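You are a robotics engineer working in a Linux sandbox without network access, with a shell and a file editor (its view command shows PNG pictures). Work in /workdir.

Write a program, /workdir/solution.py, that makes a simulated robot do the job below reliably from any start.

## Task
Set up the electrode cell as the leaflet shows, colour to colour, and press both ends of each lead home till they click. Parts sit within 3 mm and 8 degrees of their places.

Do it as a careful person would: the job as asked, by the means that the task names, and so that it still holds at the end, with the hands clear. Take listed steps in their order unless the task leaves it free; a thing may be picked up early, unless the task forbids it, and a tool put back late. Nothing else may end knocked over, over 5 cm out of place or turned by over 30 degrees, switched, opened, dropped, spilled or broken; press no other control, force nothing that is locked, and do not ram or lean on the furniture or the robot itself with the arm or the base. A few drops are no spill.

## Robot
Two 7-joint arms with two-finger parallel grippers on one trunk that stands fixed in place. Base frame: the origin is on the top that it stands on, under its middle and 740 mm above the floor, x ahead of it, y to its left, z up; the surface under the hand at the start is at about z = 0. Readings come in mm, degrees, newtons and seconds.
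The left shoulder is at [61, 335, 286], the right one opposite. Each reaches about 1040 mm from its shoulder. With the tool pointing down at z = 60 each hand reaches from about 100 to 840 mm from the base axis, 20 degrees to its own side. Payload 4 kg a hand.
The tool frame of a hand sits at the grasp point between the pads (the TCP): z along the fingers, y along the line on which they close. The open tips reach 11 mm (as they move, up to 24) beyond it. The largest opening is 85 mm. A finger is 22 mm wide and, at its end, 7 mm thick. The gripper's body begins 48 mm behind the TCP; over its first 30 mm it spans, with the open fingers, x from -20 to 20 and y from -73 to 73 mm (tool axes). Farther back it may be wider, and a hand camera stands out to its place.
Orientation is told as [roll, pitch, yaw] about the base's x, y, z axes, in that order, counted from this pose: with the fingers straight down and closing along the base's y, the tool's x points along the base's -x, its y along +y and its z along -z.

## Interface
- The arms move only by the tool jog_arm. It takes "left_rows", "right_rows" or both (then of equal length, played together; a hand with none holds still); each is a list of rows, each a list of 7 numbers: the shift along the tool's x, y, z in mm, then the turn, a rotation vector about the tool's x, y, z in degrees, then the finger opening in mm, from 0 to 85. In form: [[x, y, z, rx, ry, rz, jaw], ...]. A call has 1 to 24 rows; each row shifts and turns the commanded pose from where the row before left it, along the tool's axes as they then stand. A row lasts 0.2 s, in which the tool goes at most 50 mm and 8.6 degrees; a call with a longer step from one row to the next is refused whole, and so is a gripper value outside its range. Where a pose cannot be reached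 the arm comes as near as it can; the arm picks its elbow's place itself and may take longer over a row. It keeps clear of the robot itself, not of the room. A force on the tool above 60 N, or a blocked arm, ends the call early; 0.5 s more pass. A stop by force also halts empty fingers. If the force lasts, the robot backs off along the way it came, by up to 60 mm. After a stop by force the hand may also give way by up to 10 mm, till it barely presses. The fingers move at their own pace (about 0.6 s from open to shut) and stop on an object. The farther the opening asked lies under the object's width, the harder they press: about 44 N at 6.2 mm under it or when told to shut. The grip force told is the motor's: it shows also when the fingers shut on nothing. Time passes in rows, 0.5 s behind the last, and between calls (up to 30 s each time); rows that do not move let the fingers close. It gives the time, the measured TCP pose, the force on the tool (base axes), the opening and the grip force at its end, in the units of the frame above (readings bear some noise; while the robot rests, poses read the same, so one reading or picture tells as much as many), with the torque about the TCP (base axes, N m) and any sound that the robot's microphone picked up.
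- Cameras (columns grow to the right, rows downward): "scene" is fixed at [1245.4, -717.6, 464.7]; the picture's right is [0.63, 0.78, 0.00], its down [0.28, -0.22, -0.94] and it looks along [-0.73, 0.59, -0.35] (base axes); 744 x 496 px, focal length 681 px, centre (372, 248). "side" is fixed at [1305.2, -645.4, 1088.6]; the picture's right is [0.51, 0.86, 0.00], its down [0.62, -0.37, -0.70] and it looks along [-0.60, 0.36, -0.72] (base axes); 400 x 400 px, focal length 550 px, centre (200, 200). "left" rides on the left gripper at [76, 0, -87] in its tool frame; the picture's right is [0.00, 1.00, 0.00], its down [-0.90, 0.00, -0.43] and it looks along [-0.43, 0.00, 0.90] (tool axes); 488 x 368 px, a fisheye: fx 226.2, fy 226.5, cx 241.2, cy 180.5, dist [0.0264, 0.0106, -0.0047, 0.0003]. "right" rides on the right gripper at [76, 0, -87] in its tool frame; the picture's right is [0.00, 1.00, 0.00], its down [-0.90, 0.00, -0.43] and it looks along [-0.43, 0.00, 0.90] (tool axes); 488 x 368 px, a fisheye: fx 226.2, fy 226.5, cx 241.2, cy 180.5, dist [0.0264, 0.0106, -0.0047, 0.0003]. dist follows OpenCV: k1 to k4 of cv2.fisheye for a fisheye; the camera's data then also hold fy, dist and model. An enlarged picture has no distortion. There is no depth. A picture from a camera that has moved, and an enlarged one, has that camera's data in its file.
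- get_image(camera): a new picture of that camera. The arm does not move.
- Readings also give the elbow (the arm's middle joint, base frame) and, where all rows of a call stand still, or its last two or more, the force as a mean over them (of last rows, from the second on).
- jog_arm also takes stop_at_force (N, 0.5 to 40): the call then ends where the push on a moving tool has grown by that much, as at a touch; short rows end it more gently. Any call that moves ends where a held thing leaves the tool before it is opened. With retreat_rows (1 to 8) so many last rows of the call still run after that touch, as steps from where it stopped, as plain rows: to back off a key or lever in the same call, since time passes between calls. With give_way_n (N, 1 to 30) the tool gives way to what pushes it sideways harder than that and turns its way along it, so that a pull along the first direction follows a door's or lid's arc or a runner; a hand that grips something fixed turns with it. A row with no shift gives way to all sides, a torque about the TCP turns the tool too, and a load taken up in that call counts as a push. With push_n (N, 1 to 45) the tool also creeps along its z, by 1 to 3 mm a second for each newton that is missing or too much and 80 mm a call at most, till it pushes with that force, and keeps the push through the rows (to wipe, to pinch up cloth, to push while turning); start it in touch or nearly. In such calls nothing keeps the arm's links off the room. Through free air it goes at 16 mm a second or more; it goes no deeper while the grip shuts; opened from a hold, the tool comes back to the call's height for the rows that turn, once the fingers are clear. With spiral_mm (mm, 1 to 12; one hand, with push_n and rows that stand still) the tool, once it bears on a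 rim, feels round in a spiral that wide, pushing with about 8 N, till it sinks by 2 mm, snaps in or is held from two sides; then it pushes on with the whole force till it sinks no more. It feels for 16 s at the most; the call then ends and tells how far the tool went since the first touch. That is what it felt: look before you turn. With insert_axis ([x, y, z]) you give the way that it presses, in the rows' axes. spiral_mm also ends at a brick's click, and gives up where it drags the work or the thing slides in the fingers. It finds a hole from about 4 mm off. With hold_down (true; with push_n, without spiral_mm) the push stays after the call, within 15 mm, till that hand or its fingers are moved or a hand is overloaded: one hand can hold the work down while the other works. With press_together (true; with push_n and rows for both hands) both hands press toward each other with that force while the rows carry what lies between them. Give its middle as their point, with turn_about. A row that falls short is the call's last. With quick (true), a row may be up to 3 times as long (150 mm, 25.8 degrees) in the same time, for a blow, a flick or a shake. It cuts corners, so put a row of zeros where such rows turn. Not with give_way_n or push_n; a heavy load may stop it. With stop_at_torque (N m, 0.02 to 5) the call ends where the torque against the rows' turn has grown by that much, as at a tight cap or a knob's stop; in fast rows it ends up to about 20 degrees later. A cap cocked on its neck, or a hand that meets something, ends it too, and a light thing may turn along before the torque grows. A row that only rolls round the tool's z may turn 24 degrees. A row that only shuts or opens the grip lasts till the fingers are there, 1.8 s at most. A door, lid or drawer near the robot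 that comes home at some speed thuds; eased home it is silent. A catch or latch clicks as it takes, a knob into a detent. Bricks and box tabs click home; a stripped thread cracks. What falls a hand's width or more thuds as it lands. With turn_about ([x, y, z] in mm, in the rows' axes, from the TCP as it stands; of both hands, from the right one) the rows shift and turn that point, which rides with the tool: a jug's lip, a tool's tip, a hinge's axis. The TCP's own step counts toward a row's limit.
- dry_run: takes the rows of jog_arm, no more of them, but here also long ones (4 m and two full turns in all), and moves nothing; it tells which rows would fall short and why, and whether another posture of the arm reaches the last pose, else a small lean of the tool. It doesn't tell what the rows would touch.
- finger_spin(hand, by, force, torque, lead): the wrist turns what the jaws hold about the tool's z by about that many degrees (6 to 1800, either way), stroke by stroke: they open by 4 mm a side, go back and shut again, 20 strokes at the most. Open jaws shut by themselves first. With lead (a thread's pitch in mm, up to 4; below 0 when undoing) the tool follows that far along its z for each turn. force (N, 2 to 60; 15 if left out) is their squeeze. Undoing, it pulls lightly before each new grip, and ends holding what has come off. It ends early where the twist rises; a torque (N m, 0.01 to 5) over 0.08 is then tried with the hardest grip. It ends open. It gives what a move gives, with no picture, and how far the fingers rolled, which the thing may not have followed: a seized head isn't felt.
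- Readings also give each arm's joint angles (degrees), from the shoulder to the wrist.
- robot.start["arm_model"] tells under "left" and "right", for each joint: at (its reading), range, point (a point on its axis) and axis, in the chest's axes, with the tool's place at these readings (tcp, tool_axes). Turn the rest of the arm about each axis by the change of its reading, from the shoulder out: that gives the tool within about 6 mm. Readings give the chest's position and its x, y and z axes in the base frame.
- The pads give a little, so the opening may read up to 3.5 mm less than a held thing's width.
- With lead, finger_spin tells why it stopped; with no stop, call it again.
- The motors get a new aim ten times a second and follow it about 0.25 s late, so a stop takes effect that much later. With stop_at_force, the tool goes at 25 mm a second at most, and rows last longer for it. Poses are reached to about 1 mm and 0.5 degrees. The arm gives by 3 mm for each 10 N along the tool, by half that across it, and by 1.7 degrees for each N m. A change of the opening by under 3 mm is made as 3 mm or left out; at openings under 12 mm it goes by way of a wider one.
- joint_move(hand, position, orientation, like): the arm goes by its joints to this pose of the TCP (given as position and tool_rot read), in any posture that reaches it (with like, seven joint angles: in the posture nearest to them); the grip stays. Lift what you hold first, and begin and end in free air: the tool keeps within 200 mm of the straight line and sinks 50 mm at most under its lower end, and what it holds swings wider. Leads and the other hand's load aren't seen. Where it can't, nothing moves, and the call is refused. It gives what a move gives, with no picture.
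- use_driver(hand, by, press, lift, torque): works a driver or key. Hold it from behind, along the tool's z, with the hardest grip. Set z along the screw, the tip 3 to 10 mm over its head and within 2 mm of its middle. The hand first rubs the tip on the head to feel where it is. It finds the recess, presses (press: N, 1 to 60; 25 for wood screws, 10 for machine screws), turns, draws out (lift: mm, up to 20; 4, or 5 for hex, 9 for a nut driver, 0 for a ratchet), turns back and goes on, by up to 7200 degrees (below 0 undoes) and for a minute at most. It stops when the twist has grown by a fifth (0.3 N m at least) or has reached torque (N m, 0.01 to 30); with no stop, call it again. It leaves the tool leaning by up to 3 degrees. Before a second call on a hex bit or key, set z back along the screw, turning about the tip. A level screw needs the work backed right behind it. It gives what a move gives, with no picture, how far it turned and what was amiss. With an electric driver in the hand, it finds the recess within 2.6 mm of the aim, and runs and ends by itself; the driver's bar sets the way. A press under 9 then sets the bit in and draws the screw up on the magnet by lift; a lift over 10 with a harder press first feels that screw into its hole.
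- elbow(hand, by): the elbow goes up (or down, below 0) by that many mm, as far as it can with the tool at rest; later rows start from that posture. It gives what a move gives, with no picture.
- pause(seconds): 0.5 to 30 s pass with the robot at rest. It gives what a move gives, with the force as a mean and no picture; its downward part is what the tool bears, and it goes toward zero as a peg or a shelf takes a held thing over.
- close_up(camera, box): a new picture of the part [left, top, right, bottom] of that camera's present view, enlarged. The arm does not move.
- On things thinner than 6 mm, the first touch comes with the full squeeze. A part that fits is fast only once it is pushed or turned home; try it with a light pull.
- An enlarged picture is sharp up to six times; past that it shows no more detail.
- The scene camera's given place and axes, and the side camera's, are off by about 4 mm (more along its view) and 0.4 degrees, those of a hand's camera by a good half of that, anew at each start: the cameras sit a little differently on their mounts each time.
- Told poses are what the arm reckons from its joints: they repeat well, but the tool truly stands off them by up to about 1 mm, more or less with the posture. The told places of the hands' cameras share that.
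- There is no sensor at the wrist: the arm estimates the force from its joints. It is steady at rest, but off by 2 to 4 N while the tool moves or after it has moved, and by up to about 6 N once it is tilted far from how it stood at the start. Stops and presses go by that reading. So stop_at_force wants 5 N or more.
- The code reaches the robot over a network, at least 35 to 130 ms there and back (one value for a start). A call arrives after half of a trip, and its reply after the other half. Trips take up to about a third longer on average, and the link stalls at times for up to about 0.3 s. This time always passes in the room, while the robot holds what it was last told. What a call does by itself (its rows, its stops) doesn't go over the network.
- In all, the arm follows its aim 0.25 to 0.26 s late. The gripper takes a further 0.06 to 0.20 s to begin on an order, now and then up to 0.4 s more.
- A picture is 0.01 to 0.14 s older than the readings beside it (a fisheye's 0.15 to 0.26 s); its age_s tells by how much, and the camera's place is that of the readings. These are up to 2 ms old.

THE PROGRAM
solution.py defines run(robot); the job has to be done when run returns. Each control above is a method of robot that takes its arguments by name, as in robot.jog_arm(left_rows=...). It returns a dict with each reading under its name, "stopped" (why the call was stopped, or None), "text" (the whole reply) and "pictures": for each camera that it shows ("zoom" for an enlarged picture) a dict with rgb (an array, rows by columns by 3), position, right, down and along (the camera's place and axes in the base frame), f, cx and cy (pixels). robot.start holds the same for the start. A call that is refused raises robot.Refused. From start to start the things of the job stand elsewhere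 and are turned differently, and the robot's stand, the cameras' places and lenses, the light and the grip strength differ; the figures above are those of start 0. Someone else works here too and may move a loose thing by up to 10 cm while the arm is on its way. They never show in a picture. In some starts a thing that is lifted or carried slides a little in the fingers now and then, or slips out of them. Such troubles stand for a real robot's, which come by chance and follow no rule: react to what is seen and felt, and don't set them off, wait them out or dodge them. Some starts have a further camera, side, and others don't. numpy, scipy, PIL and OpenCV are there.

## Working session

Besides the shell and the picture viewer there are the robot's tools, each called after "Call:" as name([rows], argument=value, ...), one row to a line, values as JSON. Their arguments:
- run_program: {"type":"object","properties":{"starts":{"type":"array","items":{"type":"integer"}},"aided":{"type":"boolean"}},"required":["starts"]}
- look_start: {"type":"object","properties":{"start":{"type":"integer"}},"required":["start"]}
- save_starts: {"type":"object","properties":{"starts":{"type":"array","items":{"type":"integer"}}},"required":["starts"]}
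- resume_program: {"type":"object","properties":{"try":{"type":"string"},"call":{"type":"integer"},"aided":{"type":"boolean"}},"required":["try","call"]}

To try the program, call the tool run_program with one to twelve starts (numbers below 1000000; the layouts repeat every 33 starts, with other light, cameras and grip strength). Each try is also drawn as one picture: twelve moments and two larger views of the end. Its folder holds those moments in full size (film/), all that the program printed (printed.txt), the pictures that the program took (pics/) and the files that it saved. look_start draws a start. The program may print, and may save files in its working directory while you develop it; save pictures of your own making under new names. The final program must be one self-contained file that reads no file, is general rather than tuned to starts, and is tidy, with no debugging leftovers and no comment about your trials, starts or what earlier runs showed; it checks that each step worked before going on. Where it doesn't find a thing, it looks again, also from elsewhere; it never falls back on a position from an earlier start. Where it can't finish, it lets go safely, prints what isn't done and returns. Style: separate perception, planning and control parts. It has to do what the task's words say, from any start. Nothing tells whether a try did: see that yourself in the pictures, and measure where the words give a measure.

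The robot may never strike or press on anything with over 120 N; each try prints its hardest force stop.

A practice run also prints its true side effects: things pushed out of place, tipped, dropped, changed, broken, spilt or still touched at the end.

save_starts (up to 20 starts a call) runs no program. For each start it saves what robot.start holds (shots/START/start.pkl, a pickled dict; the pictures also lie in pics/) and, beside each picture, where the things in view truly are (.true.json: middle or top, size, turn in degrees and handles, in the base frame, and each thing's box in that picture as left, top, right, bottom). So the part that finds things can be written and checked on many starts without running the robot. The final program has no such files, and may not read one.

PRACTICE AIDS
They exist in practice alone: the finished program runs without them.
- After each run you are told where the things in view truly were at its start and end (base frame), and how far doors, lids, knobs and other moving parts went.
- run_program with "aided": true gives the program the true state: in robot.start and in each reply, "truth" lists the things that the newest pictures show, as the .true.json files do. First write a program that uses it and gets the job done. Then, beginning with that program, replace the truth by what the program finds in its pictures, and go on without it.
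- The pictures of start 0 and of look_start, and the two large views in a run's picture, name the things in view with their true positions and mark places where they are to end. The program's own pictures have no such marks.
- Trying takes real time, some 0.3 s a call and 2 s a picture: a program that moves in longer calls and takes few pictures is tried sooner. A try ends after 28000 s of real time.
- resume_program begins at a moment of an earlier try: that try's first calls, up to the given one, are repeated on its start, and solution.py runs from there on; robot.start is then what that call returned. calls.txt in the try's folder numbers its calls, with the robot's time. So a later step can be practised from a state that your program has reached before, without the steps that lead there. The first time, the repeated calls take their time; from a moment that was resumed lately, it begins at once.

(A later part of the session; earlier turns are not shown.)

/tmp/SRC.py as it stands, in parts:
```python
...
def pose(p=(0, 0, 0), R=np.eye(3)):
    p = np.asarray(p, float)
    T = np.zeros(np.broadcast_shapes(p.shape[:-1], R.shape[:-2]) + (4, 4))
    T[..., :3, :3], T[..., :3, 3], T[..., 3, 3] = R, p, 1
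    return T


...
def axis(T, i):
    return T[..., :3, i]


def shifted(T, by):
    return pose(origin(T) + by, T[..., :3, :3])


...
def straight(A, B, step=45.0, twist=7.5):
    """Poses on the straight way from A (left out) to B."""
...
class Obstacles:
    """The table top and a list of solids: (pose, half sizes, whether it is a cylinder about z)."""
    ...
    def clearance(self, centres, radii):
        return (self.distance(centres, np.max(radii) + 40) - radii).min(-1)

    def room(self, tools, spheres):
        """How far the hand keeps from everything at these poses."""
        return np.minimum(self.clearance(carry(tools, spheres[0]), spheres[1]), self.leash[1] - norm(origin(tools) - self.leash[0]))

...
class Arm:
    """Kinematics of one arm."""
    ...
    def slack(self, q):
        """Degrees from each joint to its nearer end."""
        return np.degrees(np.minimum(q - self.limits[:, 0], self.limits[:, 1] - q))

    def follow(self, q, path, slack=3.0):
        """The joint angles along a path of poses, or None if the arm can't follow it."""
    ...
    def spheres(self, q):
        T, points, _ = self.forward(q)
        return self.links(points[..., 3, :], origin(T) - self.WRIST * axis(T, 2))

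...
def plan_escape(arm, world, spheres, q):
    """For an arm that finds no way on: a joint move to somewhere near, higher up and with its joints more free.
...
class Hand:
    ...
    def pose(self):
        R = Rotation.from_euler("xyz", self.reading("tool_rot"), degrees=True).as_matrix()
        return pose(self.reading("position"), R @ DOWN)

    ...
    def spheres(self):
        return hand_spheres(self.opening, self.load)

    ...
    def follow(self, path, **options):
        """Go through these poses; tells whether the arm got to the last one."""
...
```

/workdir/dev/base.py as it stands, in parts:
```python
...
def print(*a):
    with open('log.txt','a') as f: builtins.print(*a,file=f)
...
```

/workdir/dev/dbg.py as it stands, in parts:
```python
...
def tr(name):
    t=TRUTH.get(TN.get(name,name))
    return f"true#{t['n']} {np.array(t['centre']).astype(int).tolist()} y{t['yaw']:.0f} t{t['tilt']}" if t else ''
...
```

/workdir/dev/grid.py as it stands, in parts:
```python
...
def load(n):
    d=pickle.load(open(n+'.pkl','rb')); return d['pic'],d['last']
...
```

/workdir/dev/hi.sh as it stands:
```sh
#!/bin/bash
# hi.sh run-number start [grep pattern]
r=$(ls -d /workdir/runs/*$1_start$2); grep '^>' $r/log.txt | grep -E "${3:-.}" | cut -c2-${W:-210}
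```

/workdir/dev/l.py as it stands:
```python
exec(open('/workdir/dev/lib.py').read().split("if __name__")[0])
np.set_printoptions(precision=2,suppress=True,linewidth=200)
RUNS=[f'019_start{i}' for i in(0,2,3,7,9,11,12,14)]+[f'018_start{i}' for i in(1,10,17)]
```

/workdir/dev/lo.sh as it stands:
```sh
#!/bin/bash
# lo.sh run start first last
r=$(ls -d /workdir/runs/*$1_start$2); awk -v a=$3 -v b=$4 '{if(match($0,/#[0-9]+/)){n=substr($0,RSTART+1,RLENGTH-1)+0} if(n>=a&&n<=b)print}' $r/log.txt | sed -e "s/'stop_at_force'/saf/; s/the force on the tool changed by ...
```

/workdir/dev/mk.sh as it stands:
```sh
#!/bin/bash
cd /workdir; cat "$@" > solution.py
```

```bash
cd /workdir; grep '^>' runs/054_start59/log.txt | cut -c1-190 | grep -v "share" | tail -22; dev/mk.sh src/*.py dev/dbg.py; python3 -c "import solution"
```

```text
>      ends ['blue connector']  [81, 0, 59]
> #402 inspect_end blue connector = True [ 366.2 -328.2    7.2]z[-0.99, 0.13, 0.03]y-97.7 d[-0.1 -0.   0.5] true#402 [366, -332, 6] y-98 t90 
> #402 plan_install blue connector = Plan(7.4 tilt -90 G[-11.   19.2   9.5] to [ 470.4 -105.   146.3]z[0.01, -0.0, 1.0]y151.5) 
> #402 plan_fetch blue connector = Plan(8.7 tilt -120 G[ -7.2  20.1 -10.9] to [ 399.7 -258.     7.5]z[0.39, -0.92, 0.0]y22.8) 
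>  #407 refine blue connector = True [ 366.4 -328.4    7.1]z[-0.99, 0.13, 0.03]y-97.9 d[ 0.2 -0.2 -0. ] true#407 [366, -332, 6] y-98 t90 
> #412 take blue connector  
>     press [-0.5 -0.4 -0. ] 6.9:0 5.9:1 5.0:1 5.2:2 4.0:2 3.7:4 1.5:1 2.7:4 -1.0:2
>  #435 park   
> #436 lay_out blue connector  
>  #449 sight blue connector = [12.4 -1.1 21.5]z[-1.0, 0.0, 0.04]y88.6 
>   sight moved [ 2.1 -1.1 -0.6] 2deg err [-0.8  0. ] true tilt 1 believed 2
>     press [-0.1  0.2  0. ] 4.3:0 3.1:0 1.7:1 0.3:3 -0.3:4
>     press [-0.4  0.1  0. ] 11.0:4 9.3:5 8.4:7 7.7:9 7.1:11 3.4:9!
>  #468 let_go blue connector  [ 470.7 -105.2  145.9]z[0.01, 0.0, 1.0]y151.1  true#468 [467, -103, 148] y146 t1 
> #468 insert blue connector = True 
> #469 park   
> #473 check blue connector = True [ 469.8 -105.2  147.6]z[0.02, -0.02, 1.0]y151.1 d[-1.   0.   1.6] true#473 [467, -103, 148] y146 t1 
>#473 attempt blue connector  cpu6
> end cpu 7 clock 720.9
```

Call:
run_program(starts=[104,82,117,86,89,92,93,94,72,73,76,77], aided=true)

```text
start 104: the program ran to its end; ended at 1323 s after 862 calls; force stops 0; side effects: none; picture: runs/055_start104/film.png
truly, at the start (base frame, mm): glass cell middle [289.0, -285.0, 30.0], turned 67.0 degrees; stirring magnet middle [608.0, -213.0, 6.0], turned -109.0 degrees; cell lid middle [421.0, -255.0, 11.0], turned -99.0 degrees; green electrode middle [268.0, -156.0, 51.0], turned -19.0 degrees; red electrode middle [192.0, -130.0, 51.0], turned -19.0 degrees; blue electrode middle [305.0, -169.0, 51.0], turned -19.0 degrees; yellow gas tube middle [230.0, -143.0, 52.0], turned -19.0 degrees; green connector middle [734.0, -246.0, 7.0], turned 167.0 degrees; green plug middle [843.0, -203.0, 6.0], turned -91.0 degrees; red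 connector middle [655.0, -10.0, 8.0], turned -27.0 degrees; red plug middle [859.0, -147.0, 6.0], turned 96.0 degrees; blue connector middle [518.0, 28.0, 8.0], turned 86.0 degrees; blue plug middle [801.0, -18.0, 6.0], turned 96.0 degrees; electrode holder middle [249.0, -149.0, 27.0], turned -19.0 degrees; leaflet middle [594.0, 219.0, 133.0], turned -1.0 degrees; potentiostat middle [530.0, -118.0, 56.0], turned 0.0 degrees
truly, at the end (base frame, mm): glass cell middle [455.0, -119.0, 65.0], turned 135.0 degrees; stirring magnet middle [455.0, -118.0, 45.0], turned -108.0 degrees; cell lid middle [455.0, -107.0, 98.0], turned -1.0 degrees; green electrode middle [442.0, -133.0, 106.0], turned -120.0 degrees; red electrode middle [469.0, -132.0, 106.0], turned -81.0 degrees; blue electrode middle [469.0, -106.0, 106.0], turned -19.0 degrees; yellow gas tube middle [442.0, -105.0, 107.0], turned -100.0 degrees; green connector middle [440.0, -130.0, 148.0], turned 125.0 degrees; green plug middle [558.0, -190.0, 48.0], turned 180.0 degrees; red connector middle [467.0, -135.0, 148.0], turned -117.0 degrees; red plug middle [600.0, -190.0, 48.0], turned 180.0 degrees; blue connector middle [471.0, -103.0, 148.0], turned 70.0 degrees; blue plug middle [642.0, -190.0, 48.0], turned 180.0 degrees; green lead middle [503.0, -201.0, 59.0]; electrode holder middle [248.0, -150.0, 27.0], turned -19.0 degrees; blue lead middle [524.0, -172.0, 68.0]

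start 82: the program ran to its end; ended at 1532 s after 961 calls; force stops 0; side effects: none; picture: runs/055_start82/film.png
truly, at the start (base frame, mm): glass cell middle [276.0, -17.0, 30.0], turned 99.0 degrees; stirring magnet middle [428.0, 7.0, 6.0], turned 158.0 degrees; cell lid middle [478.0, -283.0, 11.0], turned 48.0 degrees; green electrode middle [267.0, -226.0, 51.0], turned 9.0 degrees; red electrode middle [188.0, -239.0, 51.0], turned 9.0 degrees; blue electrode middle [306.0, -219.0, 51.0], turned 9.0 degrees; yellow gas tube middle [227.0, -232.0, 52.0], turned 9.0 degrees; green connector middle [622.0, -16.0, 8.0], turned 152.0 degrees; green plug middle [714.0, -290.0, 6.0], turned -109.0 degrees; red connector middle [587.0, -324.0, 7.0], turned -156.0 degrees; red plug middle [811.0, -239.0, 6.0], turned 118.0 degrees; blue connector middle [481.0, 6.0, 8.0], turned 51.0 degrees; blue plug middle [733.0, -84.0, 6.0], turned 82.0 degrees; leaflet middle [480.0, 166.0, 133.0], turned -7.0 degrees; potentiostat middle [530.0, -118.0, 56.0], turned 0.0 degrees; red lead middle [738.0, -281.0, 3.0]
truly, at the end (base frame, mm): glass cell middle [456.0, -117.0, 65.0], turned 111.0 degrees; stirring magnet middle [455.0, -117.0, 45.0], turned 166.0 degrees; cell lid middle [456.0, -105.0, 98.0], turned 1.0 degrees; green electrode middle [443.0, -130.0, 106.0], turned -59.0 degrees; red electrode middle [470.0, -129.0, 106.0], turned -112.0 degrees; blue electrode middle [469.0, -103.0, 106.0], turned -13.0 degrees; yellow gas tube middle [442.0, -103.0, 107.0], turned -70.0 degrees; green connector middle [440.0, -128.0, 148.0], turned 140.0 degrees; green plug middle [558.0, -189.0, 48.0], turned -179.0 degrees; red connector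 middle [474.0, -126.0, 148.0], turned 47.0 degrees; red plug middle [600.0, -189.0, 48.0], turned 180.0 degrees; blue connector middle [473.0, -103.0, 148.0], turned 12.0 degrees; blue plug middle [642.0, -189.0, 48.0], turned 24.0 degrees; electrode holder middle [247.0, -228.0, 27.0], turned 9.0 degrees; green lead middle [454.0, -179.0, 60.0]; red lead middle [519.0, -174.0, 90.0]

start 117: the program ran to its end; ended at 115 s after 76 calls; force stops 0; side effects: none; picture: runs/055_start117/film.png
truly, at the start (base frame, mm): glass cell middle [654.0, -277.0, 30.0], turned 9.0 degrees; stirring magnet middle [745.0, -297.0, 6.0], turned 119.0 degrees; cell lid middle [380.0, -316.0, 11.0], turned 45.0 degrees; green electrode middle [297.0, -102.0, 51.0], turned -11.0 degrees; red electrode middle [219.0, -87.0, 51.0], turned -11.0 degrees; blue electrode middle [337.0, -109.0, 51.0], turned -11.0 degrees; yellow gas tube middle [258.0, -94.0, 52.0], turned -11.0 degrees; green connector middle [766.0, -80.0, 8.0], turned -115.0 degrees; green plug middle [796.0, -342.0, 6.0], turned -86.0 degrees; red connector middle [511.0, 23.0, 8.0], turned -165.0 degrees; red plug middle [768.0, -173.0, 6.0], turned 94.0 degrees; blue connector middle [784.0, -34.0, 8.0], turned 162.0 degrees; blue plug middle [894.0, 7.0, 6.0], turned 98.0 degrees; potentiostat middle [580.0, -118.0, 56.0], turned 0.0 degrees; leaflet middle [484.0, 180.0, 133.0], turned -8.0 degrees; electrode holder middle [278.0, -98.0, 27.0], turned -11.0 degrees
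truly, at the end (base frame, mm): glass cell middle [654.0, -277.0, 30.0], turned 9.0 degrees; stirring magnet middle [745.0, -297.0, 6.0], turned 119.0 degrees; cell lid middle [380.0, -316.0, 11.0], turned 45.0 degrees; green electrode middle [297.0, -102.0, 51.0], turned -11.0 degrees; red electrode middle [219.0, -87.0, 51.0], turned -11.0 degrees; blue electrode middle [337.0, -109.0, 51.0], turned -11.0 degrees; yellow gas tube middle [258.0, -94.0, 52.0], turned -11.0 degrees; green connector middle [766.0, -80.0, 8.0], turned -115.0 degrees; green plug middle [796.0, -342.0, 6.0], turned -86.0 degrees; red connector middle [511.0, 23.0, 8.0], turned -165.0 degrees; red plug middle [768.0, -173.0, 6.0], turned 94.0 degrees; blue connector middle [784.0, -34.0, 8.0], turned 162.0 degrees; blue plug middle [894.0, 7.0, 6.0], turned 98.0 degrees; electrode holder middle [278.0, -98.0, 27.0], turned -11.0 degrees
Given up, as the potentiostat isn't found.
Not done: glass, magnet, lid, yellow electrode, blue electrode, red electrode, green electrode, blue connector, green connector, red connector, blue plug, green plug, red plug

start 86: the program ran to its end; ended at 2279 s after 1370 calls; force stops 0; side effects: none; picture: runs/055_start86/film.png
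truly, at the start (base frame, mm): glass cell middle [704.0, -305.0, 30.0], turned 83.0 degrees; stirring magnet middle [331.0, 61.0, 6.0], turned 32.0 degrees; cell lid middle [161.0, -298.0, 11.0], turned 169.0 degrees; green electrode middle [416.0, -249.0, 51.0], turned 3.0 degrees; red electrode middle [336.0, -254.0, 51.0], turned 3.0 degrees; blue electrode middle [456.0, -247.0, 51.0], turned 3.0 degrees; yellow gas tube middle [376.0, -251.0, 52.0], turned 3.0 degrees; green connector middle [580.0, -245.0, 8.0], turned 75.0 degrees; green plug middle [881.0, -251.0, 6.0], turned -81.0 degrees; red connector middle [790.0, -140.0, 8.0], turned 132.0 degrees; red plug middle [894.0, -99.0, 6.0], turned -90.0 degrees; blue connector middle [620.0, -333.0, 8.0], turned 138.0 degrees; blue plug middle [801.0, -66.0, 6.0], turned 74.0 degrees; leaflet middle [648.0, 207.0, 133.0], turned -6.0 degrees; potentiostat middle [580.0, -118.0, 56.0], turned 0.0 degrees; electrode holder middle [396.0, -250.0, 27.0], turned 3.0 degrees
truly, at the end (base frame, mm): glass cell middle [505.0, -118.0, 65.0], turned 123.0 degrees; stirring magnet middle [504.0, -117.0, 45.0], turned -35.0 degrees; cell lid middle [505.0, -105.0, 98.0], turned 0.0 degrees; green electrode middle [491.0, -130.0, 106.0], turned 133.0 degrees; red electrode middle [519.0, -131.0, 106.0], turned -54.0 degrees; blue electrode middle [519.0, -104.0, 106.0], turned 13.0 degrees; yellow gas tube middle [492.0, -103.0, 107.0], turned 59.0 degrees; green connector middle [492.0, -133.0, 148.0], turned -66.0 degrees; green plug middle [608.0, -190.0, 48.0], turned 2.0 degrees; red connector middle [522.0, -130.0, 148.0], turned 18.0 degrees; red plug middle [650.0, -190.0, 48.0], turned 180.0 degrees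; blue connector middle [520.0, -101.0, 148.0], turned 94.0 degrees; blue plug middle [692.0, -190.0, 48.0], turned -177.0 degrees; electrode holder middle [396.0, -250.0, 27.0], turned 4.0 degrees; red lead middle [554.0, -187.0, 84.0]

start 89: the program ran to its end; ended at 1592 s after 1082 calls; force stops 0; side effects: none; picture: runs/055_start89/film.png
truly, at the start (base frame, mm): glass cell middle [591.0, -6.0, 30.0], turned 173.0 degrees; stirring magnet middle [310.0, -343.0, 6.0], turned 50.0 degrees; cell lid middle [468.0, -288.0, 11.0], turned -2.0 degrees; green electrode middle [230.0, -86.0, 51.0], turned -36.0 degrees; red electrode middle [165.0, -40.0, 51.0], turned -36.0 degrees; blue electrode middle [263.0, -110.0, 51.0], turned -36.0 degrees; yellow gas tube middle [198.0, -63.0, 52.0], turned -36.0 degrees; green connector middle [734.0, -242.0, 9.0], turned 159.0 degrees; green plug middle [845.0, -208.0, 8.0], turned -141.0 degrees; red connector middle [576.0, -295.0, 7.0], turned 66.0 degrees; red plug middle [726.0, -154.0, 6.0], turned 100.0 degrees; blue connector middle [778.0, -384.0, 7.0], turned 119.0 degrees; blue plug middle [747.0, -57.0, 6.0], turned 104.0 degrees; leaflet middle [531.0, 202.0, 133.0], turned 0.0 degrees; potentiostat middle [530.0, -118.0, 56.0], turned 0.0 degrees; electrode holder middle [214.0, -75.0, 27.0], turned -36.0 degrees
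truly, at the end (base frame, mm): glass cell middle [456.0, -118.0, 65.0], turned -176.0 degrees; stirring magnet middle [457.0, -106.0, 45.0], turned 116.0 degrees; cell lid middle [456.0, -107.0, 98.0], turned 0.0 degrees; green electrode middle [442.0, -132.0, 106.0], turned -14.0 degrees; red electrode middle [469.0, -132.0, 106.0], turned -143.0 degrees; blue electrode middle [469.0, -105.0, 106.0], turned 0.0 degrees; yellow gas tube middle [443.0, -106.0, 107.0], turned -135.0 degrees; green connector middle [444.0, -135.0, 148.0], turned -15.0 degrees; green plug middle [559.0, -196.0, 48.0], turned 0.0 degrees; red connector middle [469.0, -133.0, 148.0], turned -129.0 degrees; red plug middle [600.0, -189.0, 48.0], turned -179.0 degrees; blue connector middle [466.0, -106.0, 148.0], turned -161.0 degrees; blue plug middle [642.0, -189.0, 48.0], turned 11.0 degrees; blue lead middle [515.0, -197.0, 65.0]; green lead middle [531.0, -182.0, 61.0]; red lead middle [543.0, -175.0, 65.0]
Not done: green plug

start 92: the program ran to its end; ended at 1476 s after 916 calls; force stops 0; side effects: none; picture: runs/055_start92/film.png
truly, at the start (base frame, mm): glass cell middle [616.0, -272.0, 30.0], turned 6.0 degrees; stirring magnet middle [264.0, -309.0, 6.0], turned 48.0 degrees; cell lid middle [311.0, -221.0, 11.0], turned 173.0 degrees; green electrode middle [228.0, -55.0, 51.0], turned 34.0 degrees; red electrode middle [161.0, -100.0, 51.0], turned 34.0 degrees; blue electrode middle [261.0, -33.0, 51.0], turned 34.0 degrees; yellow gas tube middle [195.0, -78.0, 52.0], turned 34.0 degrees; green connector middle [687.0, -295.0, 8.0], turned -34.0 degrees; green plug middle [844.0, -205.0, 6.0], turned -101.0 degrees; red connector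 middle [439.0, -368.0, 7.0], turned -40.0 degrees; red plug middle [713.0, -269.0, 6.0], turned 85.0 degrees; blue connector middle [487.0, -266.0, 6.0], turned -121.0 degrees; blue plug middle [786.0, -110.0, 6.0], turned 72.0 degrees; leaflet middle [555.0, 194.0, 133.0], turned -17.0 degrees; potentiostat middle [530.0, -118.0, 56.0], turned 0.0 degrees; blue lead middle [645.0, -193.0, 2.0]
truly, at the end (base frame, mm): glass cell middle [455.0, -118.0, 65.0], turned 25.0 degrees; stirring magnet middle [455.0, -117.0, 45.0], turned 75.0 degrees; cell lid middle [455.0, -106.0, 98.0], turned 0.0 degrees; green electrode middle [442.0, -132.0, 106.0], turned 78.0 degrees; red electrode middle [469.0, -132.0, 106.0], turned -107.0 degrees; blue electrode middle [468.0, -105.0, 106.0], turned -11.0 degrees; yellow gas tube middle [442.0, -105.0, 107.0], turned -62.0 degrees; green connector middle [439.0, -132.0, 148.0], turned -176.0 degrees; green plug middle [558.0, -189.0, 48.0], turned 178.0 degrees; red connector middle [468.0, -133.0, 148.0], turned -148.0 degrees; red plug middle [600.0, -190.0, 48.0], turned 179.0 degrees; blue connector middle [471.0, -104.0, 148.0], turned 14.0 degrees; blue plug middle [642.0, -190.0, 48.0], turned 177.0 degrees; blue lead middle [510.0, -189.0, 75.0]; green lead middle [471.0, -214.0, 55.0]; electrode holder middle [211.0, -66.0, 27.0], turned 34.0 degrees

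start 93: the program ran to its end; ended at 286 s after 165 calls; force stops 0; side effects: none; picture: runs/055_start93/film.png
truly, at the start (base frame, mm): glass cell middle [476.0, -335.0, 30.0], turned -164.0 degrees; stirring magnet middle [499.0, -227.0, 6.0], turned 70.0 degrees; cell lid middle [78.0, -222.0, 11.0], turned -89.0 degrees; green electrode middle [257.0, -3.0, 51.0], turned 23.0 degrees; red electrode middle [183.0, -34.0, 51.0], turned 23.0 degrees; blue electrode middle [293.0, 13.0, 51.0], turned 23.0 degrees; yellow gas tube middle [220.0, -18.0, 52.0], turned 23.0 degrees; green connector middle [569.0, -244.0, 8.0], turned 166.0 degrees; green plug middle [870.0, -284.0, 6.0], turned -93.0 degrees; red connector middle [510.0, -26.0, 6.0], turned -118.0 degrees; red plug middle [801.0, -177.0, 6.0], turned -81.0 degrees; blue connector middle [697.0, -15.0, 7.0], turned 173.0 degrees; blue plug middle [736.0, -74.0, 6.0], turned 90.0 degrees; potentiostat middle [530.0, -118.0, 56.0], turned 0.0 degrees; leaflet middle [626.0, 188.0, 133.0], turned 3.0 degrees; green lead middle [737.0, -255.0, 4.0]
truly, at the end (base frame, mm): glass cell middle [455.0, -117.0, 65.0], turned -124.0 degrees; stirring magnet middle [455.0, -117.0, 45.0], turned 70.0 degrees; cell lid middle [18.0, -217.0, 11.0], turned -87.0 degrees; green electrode middle [257.0, -3.0, 51.0], turned 23.0 degrees; red electrode middle [183.0, -34.0, 51.0], turned 23.0 degrees; blue electrode middle [293.0, 13.0, 51.0], turned 23.0 degrees; yellow gas tube middle [220.0, -18.0, 52.0], turned 23.0 degrees; green connector middle [569.0, -244.0, 8.0], turned 166.0 degrees; green plug middle [870.0, -284.0, 6.0], turned -93.0 degrees; red connector middle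 [510.0, -26.0, 6.0], turned -118.0 degrees; red plug middle [801.0, -177.0, 6.0], turned -81.0 degrees; blue connector middle [697.0, -15.0, 7.0], turned 173.0 degrees; blue plug middle [736.0, -74.0, 6.0], turned 90.0 degrees; electrode holder middle [238.0, -10.0, 27.0], turned 23.0 degrees
Given up, as there is no place to look from.
Not done: lid, yellow electrode, blue electrode, red electrode, green electrode, blue connector, green connector, red connector, blue plug, green plug, red plug

start 94: the program ran to its end; ended at 1598 s after 1069 calls; force stops 0; side effects: blue clip on the floor; blue plug on the floor; picture: runs/055_start94/film.png
truly, at the start (base frame, mm): glass cell middle [521.0, 11.0, 30.0], turned 179.0 degrees; stirring magnet middle [604.0, -266.0, 6.0], turned -114.0 degrees; cell lid middle [198.0, -312.0, 11.0], turned -85.0 degrees; green electrode middle [239.0, -179.0, 51.0], turned -14.0 degrees; red electrode middle [162.0, -159.0, 51.0], turned -14.0 degrees; blue electrode middle [278.0, -189.0, 51.0], turned -14.0 degrees; yellow gas tube middle [201.0, -169.0, 52.0], turned -14.0 degrees; green connector middle [780.0, -268.0, 7.0], turned -78.0 degrees; green plug middle [918.0, -187.0, 6.0], turned 10.0 degrees; red connector middle [724.0, -145.0, 6.0], turned -135.0 degrees; red plug middle [844.0, -100.0, 6.0], turned -99.0 degrees; blue connector middle [735.0, -34.0, 7.0], turned 158.0 degrees; blue plug middle [843.0, 1.0, 6.0], turned 74.0 degrees; leaflet middle [504.0, 182.0, 133.0], turned 3.0 degrees; potentiostat middle [530.0, -118.0, 56.0], turned 0.0 degrees
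truly, at the end (base frame, mm): glass cell middle [456.0, -118.0, 65.0], turned 159.0 degrees; stirring magnet middle [455.0, -116.0, 45.0], turned -117.0 degrees; cell lid middle [456.0, -106.0, 98.0], turned 1.0 degrees; green electrode middle [442.0, -132.0, 106.0], turned -91.0 degrees; red electrode middle [470.0, -131.0, 106.0], turned -158.0 degrees; blue electrode middle [469.0, -105.0, 106.0], turned -49.0 degrees; yellow gas tube middle [442.0, -105.0, 107.0], turned 31.0 degrees; green connector middle [441.0, -135.0, 148.0], turned -126.0 degrees; green plug middle [401.0, -305.0, 6.0], turned 23.0 degrees; red connector middle [472.0, -129.0, 148.0], turned 40.0 degrees; red plug middle [511.0, -274.0, 9.0], turned -48.0 degrees; blue connector middle [-871.0, 19.0, -733.0], turned -63.0 degrees; blue plug middle [-1040.0, 143.0, -734.0], turned -23.0 degrees; green lead middle [423.0, -220.0, 50.0]; electrode holder middle [220.0, -174.0, 27.0], turned -14.0 degrees; leaflet middle [417.0, 301.0, 133.0], turned 13.0 degrees
Given up, as the blue connector isn't found.
Not done: blue connector, blue plug, green plug, red plug

start 72: the program ran to its end; ended at 1125 s after 771 calls; force stops 0; side effects: none; picture: runs/055_start72/film.png
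truly, at the start (base frame, mm): glass cell middle [429.0, -262.0, 30.0], turned 90.0 degrees; stirring magnet middle [677.0, -294.0, 6.0], turned -83.0 degrees; cell lid middle [199.0, -236.0, 11.0], turned 177.0 degrees; green electrode middle [325.0, -129.0, 51.0], turned -1.0 degrees; red electrode middle [245.0, -128.0, 51.0], turned -1.0 degrees; blue electrode middle [365.0, -129.0, 51.0], turned -1.0 degrees; yellow gas tube middle [285.0, -128.0, 52.0], turned -1.0 degrees; green connector middle [778.0, -341.0, 7.0], turned -64.0 degrees; green plug middle [823.0, -238.0, 6.0], turned -81.0 degrees; red connector middle [708.0, -230.0, 8.0], turned 94.0 degrees; red plug middle [856.0, -148.0, 6.0], turned 136.0 degrees; blue connector middle [845.0, -43.0, 8.0], turned 78.0 degrees; blue plug middle [943.0, 8.0, 6.0], turned 102.0 degrees; leaflet middle [558.0, 165.0, 133.0], turned 2.0 degrees; electrode holder middle [305.0, -129.0, 27.0], turned -1.0 degrees; potentiostat middle [630.0, -118.0, 56.0], turned 0.0 degrees
truly, at the end (base frame, mm): glass cell middle [556.0, -118.0, 65.0], turned 80.0 degrees; stirring magnet middle [556.0, -119.0, 45.0], turned -30.0 degrees; cell lid middle [556.0, -106.0, 98.0], turned 1.0 degrees; green electrode middle [544.0, -132.0, 106.0], turned 16.0 degrees; red electrode middle [570.0, -132.0, 106.0], turned -84.0 degrees; blue electrode middle [570.0, -105.0, 106.0], turned -17.0 degrees; yellow gas tube middle [542.0, -105.0, 107.0], turned 33.0 degrees; green connector middle [540.0, -131.0, 148.0], turned 171.0 degrees; green plug middle [658.0, -189.0, 48.0], turned 180.0 degrees; red connector middle [569.0, -135.0, 148.0], turned -113.0 degrees; red plug middle [700.0, -189.0, 48.0], turned -177.0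 degrees; blue connector middle [573.0, -101.0, 148.0], turned 65.0 degrees; blue plug middle [742.0, -189.0, 48.0], turned -180.0 degrees; electrode holder middle [305.0, -129.0, 27.0], turned -1.0 degrees

start 73: the program ran to its end; ended at 1298 s after 846 calls; force stops 0; side effects: none; picture: runs/055_start73/film.png
truly, at the start (base frame, mm): glass cell middle [433.0, 9.0, 30.0], turned 107.0 degrees; stirring magnet middle [634.0, -223.0, 6.0], turned 139.0 degrees; cell lid middle [356.0, -307.0, 11.0], turned 31.0 degrees; green electrode middle [257.0, -156.0, 51.0], turned -10.0 degrees; red electrode middle [179.0, -141.0, 51.0], turned -10.0 degrees; blue electrode middle [297.0, -163.0, 51.0], turned -10.0 degrees; yellow gas tube middle [218.0, -148.0, 52.0], turned -10.0 degrees; green connector middle [723.0, -254.0, 7.0], turned -114.0 degrees; green plug middle [799.0, -233.0, 6.0], turned -88.0 degrees; red connector middle [720.0, -214.0, 8.0], turned 139.0 degrees; red plug middle [844.0, -197.0, 6.0], turned -134.0 degrees; blue connector middle [840.0, -382.0, 8.0], turned 128.0 degrees; blue plug middle [809.0, -48.0, 6.0], turned 113.0 degrees; leaflet middle [508.0, 207.0, 133.0], turned 14.0 degrees; electrode holder middle [238.0, -152.0, 27.0], turned -10.0 degrees; potentiostat middle [530.0, -118.0, 56.0], turned 0.0 degrees
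truly, at the end (base frame, mm): glass cell middle [456.0, -118.0, 65.0], turned 110.0 degrees; stirring magnet middle [456.0, -117.0, 45.0], turned 145.0 degrees; cell lid middle [456.0, -106.0, 98.0], turned 1.0 degrees; green electrode middle [443.0, -132.0, 106.0], turned -45.0 degrees; red electrode middle [470.0, -131.0, 106.0], turned -117.0 degrees; blue electrode middle [469.0, -105.0, 106.0], turned -56.0 degrees; yellow gas tube middle [443.0, -105.0, 107.0], turned 41.0 degrees; green connector middle [439.0, -135.0, 148.0], turned -148.0 degrees; green plug middle [558.0, -190.0, 48.0], turned -180.0 degrees; red connector middle [469.0, -131.0, 148.0], turned -147.0 degrees; red plug middle [600.0, -190.0, 48.0], turned 180.0 degrees; blue connector middle [466.0, -104.0, 148.0], turned 158.0 degrees; blue plug middle [642.0, -190.0, 48.0], turned 161.0 degrees; electrode holder middle [238.0, -152.0, 27.0], turned -10.0 degrees; blue lead middle [514.0, -186.0, 83.0]; green lead middle [482.0, -222.0, 61.0]

start 76: the program ran to its end; ended at 2132 s after 1322 calls; force stops 0; side effects: none; picture: runs/055_start76/film.png
truly, at the start (base frame, mm): glass cell middle [726.0, -291.0, 30.0], turned 32.0 degrees; stirring magnet middle [506.0, 52.0, 6.0], turned -16.0 degrees; cell lid middle [262.0, -329.0, 11.0], turned -12.0 degrees; green electrode middle [385.0, -198.0, 51.0], turned -25.0 degrees; red electrode middle [312.0, -164.0, 51.0], turned -25.0 degrees; blue electrode middle [421.0, -214.0, 51.0], turned -25.0 degrees; yellow gas tube middle [348.0, -181.0, 52.0], turned -25.0 degrees; green connector middle [877.0, -318.0, 8.0], turned 167.0 degrees; green plug middle [1005.0, -247.0, 6.0], turned -108.0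 degrees; red connector middle [489.0, 98.0, 7.0], turned -67.0 degrees; red plug middle [803.0, -22.0, 6.0], turned 110.0 degrees; blue connector middle [845.0, -44.0, 8.0], turned 78.0 degrees; blue plug middle [943.0, 3.0, 6.0], turned 80.0 degrees; electrode holder middle [366.0, -189.0, 27.0], turned -25.0 degrees; leaflet middle [738.0, 198.0, 133.0], turned 3.0 degrees; red lead middle [667.0, 36.0, 2.0]
truly, at the end (base frame, mm): glass cell middle [556.0, -118.0, 65.0], turned 72.0 degrees; stirring magnet middle [555.0, -117.0, 45.0], turned 3.0 degrees; cell lid middle [556.0, -106.0, 98.0], turned 2.0 degrees; green electrode middle [543.0, -132.0, 106.0], turned -16.0 degrees; red electrode middle [570.0, -131.0, 106.0], turned -114.0 degrees; blue electrode middle [570.0, -104.0, 106.0], turned -32.0 degrees; yellow gas tube middle [543.0, -105.0, 107.0], turned 19.0 degrees; green connector middle [540.0, -133.0, 150.0], turned -168.0 degrees; green plug middle [658.0, -190.0, 48.0], turned 178.0 degrees; red connector middle [568.0, -134.0, 148.0], turned -130.0 degrees; red plug middle [700.0, -190.0, 48.0], turned 1.0 degrees; blue connector middle [570.0, -101.0, 148.0], turned 86.0 degrees; blue plug middle [742.0, -190.0, 48.0], turned 1.0 degrees; electrode holder middle [366.0, -190.0, 27.0], turned -25.0 degrees

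start 77: the program ran to its end; ended at 1463 s after 930 calls; force stops 0; side effects: none; picture: runs/055_start77/film.png
truly, at the start (base frame, mm): glass cell middle [693.0, 259.0, 30.0], turned 50.0 degrees; stirring magnet middle [373.0, 182.0, 6.0], turned -122.0 degrees; cell lid middle [789.0, 291.0, 11.0], turned -13.0 degrees; green electrode middle [821.0, 127.0, 51.0], turned -178.0 degrees; red electrode middle [901.0, 130.0, 51.0], turned -178.0 degrees; blue electrode middle [781.0, 126.0, 51.0], turned -178.0 degrees; yellow gas tube middle [861.0, 129.0, 52.0], turned -178.0 degrees; green connector middle [349.0, 326.0, 7.0], turned -10.0 degrees; green plug middle [333.0, 359.0, 6.0], turned 74.0 degrees; red connector middle [618.0, 227.0, 7.0], turned -170.0 degrees; red plug middle [270.0, 199.0, 6.0], turned -95.0 degrees; blue connector middle [357.0, 50.0, 7.0], turned -144.0 degrees; blue plug middle [257.0, -2.0, 6.0], turned -104.0 degrees; red lead middle [420.0, 218.0, 2.0]; green lead middle [324.0, 291.0, 5.0]; leaflet middle [688.0, -142.0, 133.0], turned -179.0 degrees
truly, at the end (base frame, mm): glass cell middle [645.0, 117.0, 65.0], turned 37.0 degrees; stirring magnet middle [646.0, 117.0, 45.0], turned -77.0 degrees; cell lid middle [646.0, 105.0, 98.0], turned -180.0 degrees; green electrode middle [659.0, 130.0, 106.0], turned -58.0 degrees; red electrode middle [632.0, 131.0, 108.0], turned 106.0 degrees; blue electrode middle [633.0, 103.0, 106.0], turned 170.0 degrees; yellow gas tube middle [658.0, 104.0, 107.0], turned -165.0 degrees; green connector middle [657.0, 133.0, 148.0], turned 134.0 degrees; green plug middle [542.0, 190.0, 48.0], turned 179.0 degrees; red connector middle [636.0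, 134.0, 150.0], turned 12.0 degrees; red plug middle [500.0, 189.0, 48.0], turned -2.0 degrees; blue connector middle [632.0, 107.0, 148.0], turned 91.0 degrees; blue plug middle [458.0, 190.0, 48.0], turned -1.0 degrees
```

```bash
cd /workdir; grep '^>' runs/055_start117/log.txt | cut -c1-170 | head -50; ls runs/055_start117/v | tr '\n' ' '
```

```text
>#4 park   
>#18 survey  = [4] 
>#18 find_leaflet  = [486.4 181.3   0.3]z[-0.0, 0.0, 1.0]y-8.0 0.61 
> sketch potentiostat [ 575.3 -118.4    0. ]z[-0.0, -0.0, 1.0]y-0.0 true#18 [580, -118, 56] y0 t0
> sketch holder [274.6 -99.8   0.1]z[0.0, 0.0, 1.0]y-12.3 true#12 [278, -98, 27] y-11 t0
> sketch lid [ 382.8 -328.9   -0. ]z[-0.0, 0.0, 1.0]y60.9 true#18 [380, -316, 11] y45 t0
> sketch glass [ 651.6 -276.3    0.1]z[-0.0, 0.0, 1.0]y0.0 true#18 [654, -277, 30] y9 t0
> sketch magnet [ 741.1 -292.     9.5]z[0.62, -0.78, -0.0]y140.7 true#18 [745, -297, 6] y119 t0
> sketch blue plug [897.4   7.4   6. ]z[1.0, -0.0, 0.0]y-72.2 true#18 [894, 7, 6] y98 t90
> sketch green plug [ 799.7 -341.9    6. ]z[0.99, 0.13, 0.02]y40.4 true#18 [796, -342, 6] y-86 t90
> sketch red plug [ 774.7 -177.1    6.2]z[1.0, -0.03, 0.0]y75.4 true#18 [768, -173, 6] y94 t90
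> sketch blue connector [788.1 -32.2   7.4]z[0.24, 0.97, -0.01]y-97.3 true#18 [784, -34, 8] y162 t90
> sketch green connector [767.4 -72.7   7.8]z[-0.9, 0.43, 0.06]y147.6 true#18 [766, -80, 8] y-115 t90
> sketch red connector [504.9  28.6   7.7]z[-0.73, -0.68, 0.0]y-154.0 true#18 [511, 23, 8] y-165 t90
>      share 0.46
>      share 0.31
>      share 0.53
>      share 0.09
>#24 inspect potentiostat = False [ 575.3 -118.4    0. ]z[-0.0, -0.0, 1.0]y-0.0  true#24 [580, -118, 56] y0 t0 
>      share 0.34
>      share 0.32
>      share 0.52
>      share 0.12
>#33 inspect potentiostat = False [ 575.3 -118.4    0. ]z[-0.0, -0.0, 1.0]y-0.0  true#33 [580, -118, 56] y0 t0 
>#45 survey  = [4] 
>      share 0.40
>      share 0.42
>      share 0.53
>      share 0.30
>#51 inspect potentiostat = False [ 575.3 -118.4    0. ]z[-0.0, -0.0, 1.0]y-0.0  true#51 [580, -118, 56] y0 t0 
>      share 0.07
>      share 0.10
>#57 inspect potentiostat = False [ 575.3 -118.4    0. ]z[-0.0, -0.0, 1.0]y-0.0  true#54 [580, -118, 56] y0 t0 
>#69 survey  = [4] 
>      share 0.49
>      share 0.39
>      share 0.50
>      share 0.31
>#75 inspect potentiostat = False [ 575.3 -118.4    0. ]z[-0.0, -0.0, 1.0]y-0.0  true#75 [580, -118, 56] y0 t0 
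> end cpu 18 clock 114.9
start.pk v0009_survey-.pkl v0012_survey-.pkl v0015_survey-.pkl v0018_survey-.pkl v0021_inspect-potentiostat.pkl v0024_inspect-potentiostat.pkl v0027_.pkl v0030_inspect-potentiostat.pkl v0033_inspect-potentiostat.pkl v0036_survey-.pkl v0039_survey-.pkl v0042_survey-.pkl v0045_survey-.pkl v0048_inspect-potentiostat.pkl v0051_inspect-potentiostat.pkl v0054_inspect-potentiostat.pkl v0057_inspect-potentiostat.pkl v0060_survey-.pkl v0063_survey-.pkl v0066_survey-.pkl v0069_survey-.pkl v0072_inspect-potentiostat.pkl v0075_inspect-potentiostat.pkl 
```

```bash
cd /workdir; W=170 dev/hi.sh 055 93 | awk '/attempt magnet/,0' | head -50; tail -22 runs/055_start93/log.txt | cut -c1-220
```

```text
#116 attempt magnet  
      share 0.69
      share 0.67
      share 0.68
      share 0.68
 #122 inspect lid = True [  66.3 -221.4    0. ]z[-0.0, -0.0, 1.0]y-88.0 d[-1.   2.3  0.1] true#122 [78, -222, 11] y-89 t0 
 #122 plan_install lid = Plan(inf) 
 #122 plan_fetch lid = Plan(1.4 tilt -45 G[-2.7 10.  23.3] to [ 399.9 -297.3    0. ]z[-0.0, -0.0, 1.0]y-88.0) 
      share 0.01
   #126 refine lid = False [  66.3 -221.4    0. ]z[-0.0, -0.0, 1.0]y-88.0  true#126 [18, -217, 11] y-87 t0 
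  #126 take lid TROUBLE the lid isn't where it was true#126 [18, -217, 11] y-87 t0
 #126 fetch lid TROUBLE the lid isn't where it was true#126 [18, -217, 11] y-87 t0
#126 attempt lid TROUBLE the lid isn't where it was true#126 [18, -217, 11] y-87 t0
 #135 check lid = False [  66.3 -221.4    0. ]z[-0.0, -0.0, 1.0]y-88.0  true#135 [18, -217, 11] y-87 t0 
      share 0.02
      share 0.82
     no route right [190.5 -71.9 277.5] [ -40.9 -176.5  100.9]
      share 0.70
      share 0.78
      share 0.69
 #145 inspect lid = True [   5.4 -216.4   -0.3]z[-0.0, -0.0, 1.0]y-87.2 d[-60.9   5.   -0.3] true#145 [18, -217, 11] y-87 t0 
 #145 plan_install lid = Plan(4.6 tilt -30 G[-4.5 -4.5 27.1] to [ 454.3 -117.1   86.8]z[-0.0, -0.0, 1.0]y0.2) 
      share 0.64
  #151 refine lid = True [   5.7 -216.5   -0.2]z[-0.0, -0.0, 1.0]y-86.7 d[ 0.2 -0.   0.1] true#151 [18, -217, 11] y-87 t0 
 #156 take lid  
     no route right [   1.1 -212.3   52.2] [ 450.1 -121.2  140.5]
 #156 insert lid TROUBLE the hand finds no way true#156 [18, -217, 36] y-87 t0
     no route right [   1.1 -212.3   52.2] [ 450.1 -121.2  140.5]
 #156 insert lid TROUBLE the hand finds no way true#156 [18, -217, 36] y-87 t0
     no route right [   1.1 -212.3   52.2] [ 450.1 -121.2  140.5]
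 #156 insert lid TROUBLE the hand finds no way true#156 [18, -217, 36] y-87 t0
#156 attempt lid TROUBLE the hand finds no way true#156 [18, -217, 36] y-87 t0
 #164 let_go lid  [   5.1 -216.8   -0.2]z[-0.0, -0.0, 1.0]y-86.9  true#164 [18, -217, 11] y-87 t0 
#164 put_down lid  
     no route right [ -17.8 -195.4   70.9] [413.3 -90.3 195.5]
     no route right [ -17.8 -195.4   70.9] [407.  -69.8 183.7]
     no route right [ -17.8 -195.4   70.9] [ 391.  -101.8  185.1]
     no route right [ -17.8 -195.4   70.9] [ 430.6 -105.2  204.2]
     no route right [ -17.8 -195.4   70.9] [355.3 -77.1 255.4]
     no route right [ -17.8 -195.4   70.9] [378.6 -96.  271.6]
     no route right [ -17.8 -195.4   70.9] [ 410.5 -100.2  282.9]
     no route right [ -17.8 -195.4   70.9] [346.7 -48.6 238.7]
     no route right [ -17.8 -195.4   70.9] [ 306.3 -112.8  336.5]
     no route right [ -17.8 -195.4   70.9] [ 338.  -117.6  353.7]
     no route right [ -17.8 -195.4   70.9] [283.1 -91.1 318.6]
     no route right [ -17.8 -195.4   70.9] [ 369.8 -104.3  365.8]
 #164 check lid TROUBLE there is no place to look from true#164 [18, -217, 11] y-87 t0
#164 attempt lid TROUBLE there is no place to look from true#164 [18, -217, 11] y-87 t0
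     no route right [ -17.8 -195.4   70.9] [413.3 -90.3 195.5]
     no route right [ -17.8 -195.4   70.9] [407.  -69.8 183.7]
>     no route right [ -17.8 -195.4   70.9] [ 306.3 -112.8  336.5]
>     no route right [ -17.8 -195.4   70.9] [ 338.  -117.6  353.7]
>     no route right [ -17.8 -195.4   70.9] [283.1 -91.1 318.6]
>     no route right [ -17.8 -195.4   70.9] [ 369.8 -104.3  365.8]
> #164 check lid TROUBLE there is no place to look from true#164 [18, -217, 11] y-87 t0
>#164 attempt lid TROUBLE there is no place to look from true#164 [18, -217, 11] y-87 t0
>     no route right [ -17.8 -195.4   70.9] [413.3 -90.3 195.5]
>     no route right [ -17.8 -195.4   70.9] [407.  -69.8 183.7]
>     no route right [ -17.8 -195.4   70.9] [ 391.  -101.8  185.1]
>     no route right [ -17.8 -195.4   70.9] [ 430.6 -105.2  204.2]
>     no route right [ -17.8 -195.4   70.9] [355.3 -77.1 255.4]
>     no route right [ -17.8 -195.4   70.9] [378.6 -96.  271.6]
>     no route right [ -17.8 -195.4   70.9] [ 410.5 -100.2  282.9]
>     no route right [ -17.8 -195.4   70.9] [346.7 -48.6 238.7]
>     no route right [ -17.8 -195.4   70.9] [ 306.3 -112.8  336.5]
>     no route right [ -17.8 -195.4   70.9] [ 338.  -117.6  353.7]
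>     no route right [ -17.8 -195.4   70.9] [283.1 -91.1 318.6]
>     no route right [ -17.8 -195.4   70.9] [ 369.8 -104.3  365.8]
> #164 check lid TROUBLE there is no place to look from true#164 [18, -217, 11] y-87 t0
>#164 attempt lid TROUBLE there is no place to look from true#164 [18, -217, 11] y-87 t0
  #165 t285.8 jog_a r16 [193.6, -181.7, 405.5] [13, 10, -148] F [-2.8, -0.6, -1.6] o 71.9  
> end cpu 63 clock 285.8
```

```bash
cd /workdir; cat dev/ov.py | head -20; python3 dev/ov.py 3 0.85 055_117:0021,0024,0033
```

```text
# ov.py cols scale run:tag,tag ... : pictures with the believed models drawn in
exec(open('/workdir/dev/l.py').read())
def overlay(f,draw=True):
    v=loadv(f); d=raw(f); im=v.rgb.copy(); P=dict(d['poses']); nm=v.name.split('-',1)[1].replace('-',' ') if '-' in v.name else ''
    if d.get('held') is not None and draw:
        miss=[n for n in SEATS if n not in P and n not in d['seated']]
        n=nm if nm in miss else miss[0] if miss else None
        if n: show(v,KINDS[n].model,d['tool']@d['held'],im,(255,0,255),60)
    for n,T in P.items():
        if draw and n!='leaflet' and v.shows(carry(T,KINDS[n].model[0][0])).any(): show(v,KINDS[n].model,T,im,(0,255,255),60 if KINDS[n].size<50 else 200)
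    return cv2.resize(im,None,fx=480/max(im.shape),fy=480/max(im.shape),interpolation=cv2.INTER_AREA),f.split('start')[1].split('/')[0]+' '+v.name
def files(specs):
    F=[]
    for a in specs:
        r,tags=a.split(':'); r=r.replace('_','_start')
        for t in tags.split(','): F+=sorted(glob.glob(f'/workdir/runs/*{r}/v/v*{t}*.pkl'))
    return F
if __name__=='__main__':
    R=[overlay(f,not os.environ.get('RAW')) for f in files(sys.argv[3:])]
    tile([r[0] for r in R],int(sys.argv[1]),float(sys.argv[2]),names=[r[1] for r in R])
```

View /tmp/v.png

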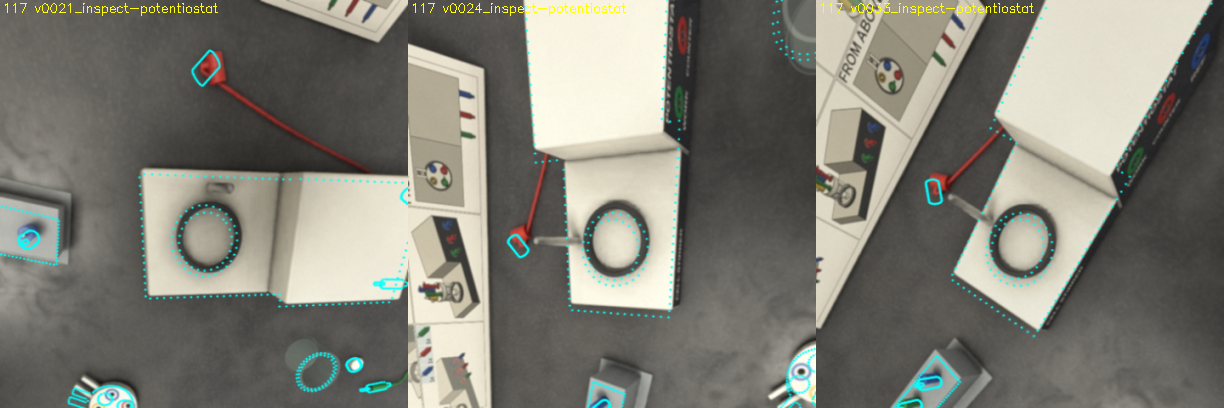

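```bash
cd /workdir; dev/lo.sh 055 93 145 157 | grep "^  #" | cut -c1-160; cat > dev/t42.py <<'E'
exec(open('/workdir/dev/l.py').read())
D='/workdir/runs/055_start93/v/'
st=pickle.load(open(D+'start.pk','rb')); arm=Arm(st['arm_model']['right'],pose(st['chest position'],np.array(st['chest axes']).T))
for n in(156,164):
    d=pickle.load(open(D+f'route{n}.pk','rb')); w=Obstacles(d['solids'],0)
    print('q',np.degrees(d['q']).round(),'slack',arm.slack(d['q']).round(),'z',axis(d['start'],2))
    for h in (0,30,60,100,150,200,260,330):
        T=shifted(d['start'],h*Z); tr=arm.follow(d['q'],[d['start'],*straight(d['start'],T,20)]) 
        print(h,round(float(w.room(T,d['sp'])),1),None if tr is None else (arm.slack(tr[-1]).round().tolist(),round(float(w.clearance(*arm.spheres(tr)).min()))))
    print(plan_escape(arm,w,d['sp'],d['q']))
E
python3 dev/t42.py
```

```text
  #146 t222.3 r1 [-34.4, -198.1, 110.9] [21, 4, -146] F [0.6, 0.8, -0.5] o 75.9  
  #147 t223.7 r3 [-34.3, -197.7, 160.0] [21, 4, -146] F [-0.1, 0.3, -0.7] o 75.9  
  #148 t230.3 joint r0 [-21.6, -192.3, 160.6] [0, -30, -42] F [-0.6, 1.2, -0.2] o 75.9  
  #149 t231.9 r5 [-21.3, -192.4, 78.6] [0, -30, -42] F [-0.2, 0.6, 0.0] o 75.9  
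  #152 t234.8 r5 [-12.5, -200.0, 58.2] [0, -30, -42] F [-1.5, 1.0, -0.6] o 75.9 {saf: 6.0} 
  #153 t236.2 r4 [-6.7, -205.5, 43.5] [0, -30, -42] F [-0.9, 2.1, 0.0] o 75.9 {saf: 6.0} 
  #154 t238.4 r8 [1.4, -212.7, 27.3] [0, -30, -42] F [-2.1, 0.5, 0.7] o 75.9 {saf: 6.0} 
  #155 t239.4 r1 [1.3, -212.7, 27.5] [0, -30, -42] F [-1.7, 0.5, 0.7] o 60.1  
  #156 t241.3 r6 [1.1, -212.5, 52.6] [0, -30, -42] F [-1.0, -0.1, -3.1] o 60.1 {saf: 12} 
  #157 t243.7 r1 [1.0, -212.4, 52.3] [0, -30, -42] F [-0.7, 0.1, -2.7] o 60.1  
q [125.  34.  -3. 138.  10.  38.   0.] slack [ 50.  92. 172.   7. 165.  79. 175.] z [ 0.37 -0.34 -0.87]
0 24.4 ([49.0, 91.0, 172.0, 7.0, 165.0, 79.0, 175.0], 51)
30 36.7 ([50.0, 97.0, 171.0, 8.0, 166.0, 72.0, 174.0], 51)
60 36.7 ([51.0, 103.0, 170.0, 10.0, 167.0, 65.0, 172.0], 51)
100 36.7 ([51.0, 109.0, 170.0, 13.0, 168.0, 56.0, 170.0], 51)
150 36.7 ([52.0, 117.0, 170.0, 17.0, 169.0, 44.0, 169.0], 51)
200 36.7 ([52.0, 122.0, 170.0, 23.0, 170.0, 33.0, 167.0], 51)
260 36.7 ([52.0, 125.0, 170.0, 31.0, 170.0, 21.0, 165.0], 51)
330 45.7 ([53.0, 122.0, 170.0, 41.0, 170.0, 8.0, 164.0], 51)
None
q [125.  32.  -4. 133.   9.  45.  -0.] slack [ 50.  94. 171.  12. 166.  72. 175.] z [ 0.37 -0.33 -0.87]
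0 30.5 ([50.0, 94.0, 171.0, 12.0, 166.0, 72.0, 175.0], 40)
30 36.1 ([50.0, 99.0, 170.0, 14.0, 167.0, 65.0, 174.0], 40)
60 39.9 ([51.0, 104.0, 169.0, 15.0, 168.0, 59.0, 173.0], 40)
100 39.9 ([51.0, 110.0, 169.0, 18.0, 169.0, 50.0, 171.0], 40)
150 39.9 ([52.0, 116.0, 169.0, 23.0, 170.0, 39.0, 169.0], 40)
200 39.9 ([52.0, 121.0, 169.0, 29.0, 170.0, 29.0, 168.0], 40)
260 39.9 ([52.0, 125.0, 169.0, 37.0, 170.0, 17.0, 167.0], 40)
330 39.9 ([52.0, 125.0, 169.0, 47.0, 170.0, 4.0, 165.0], 40)
None
```

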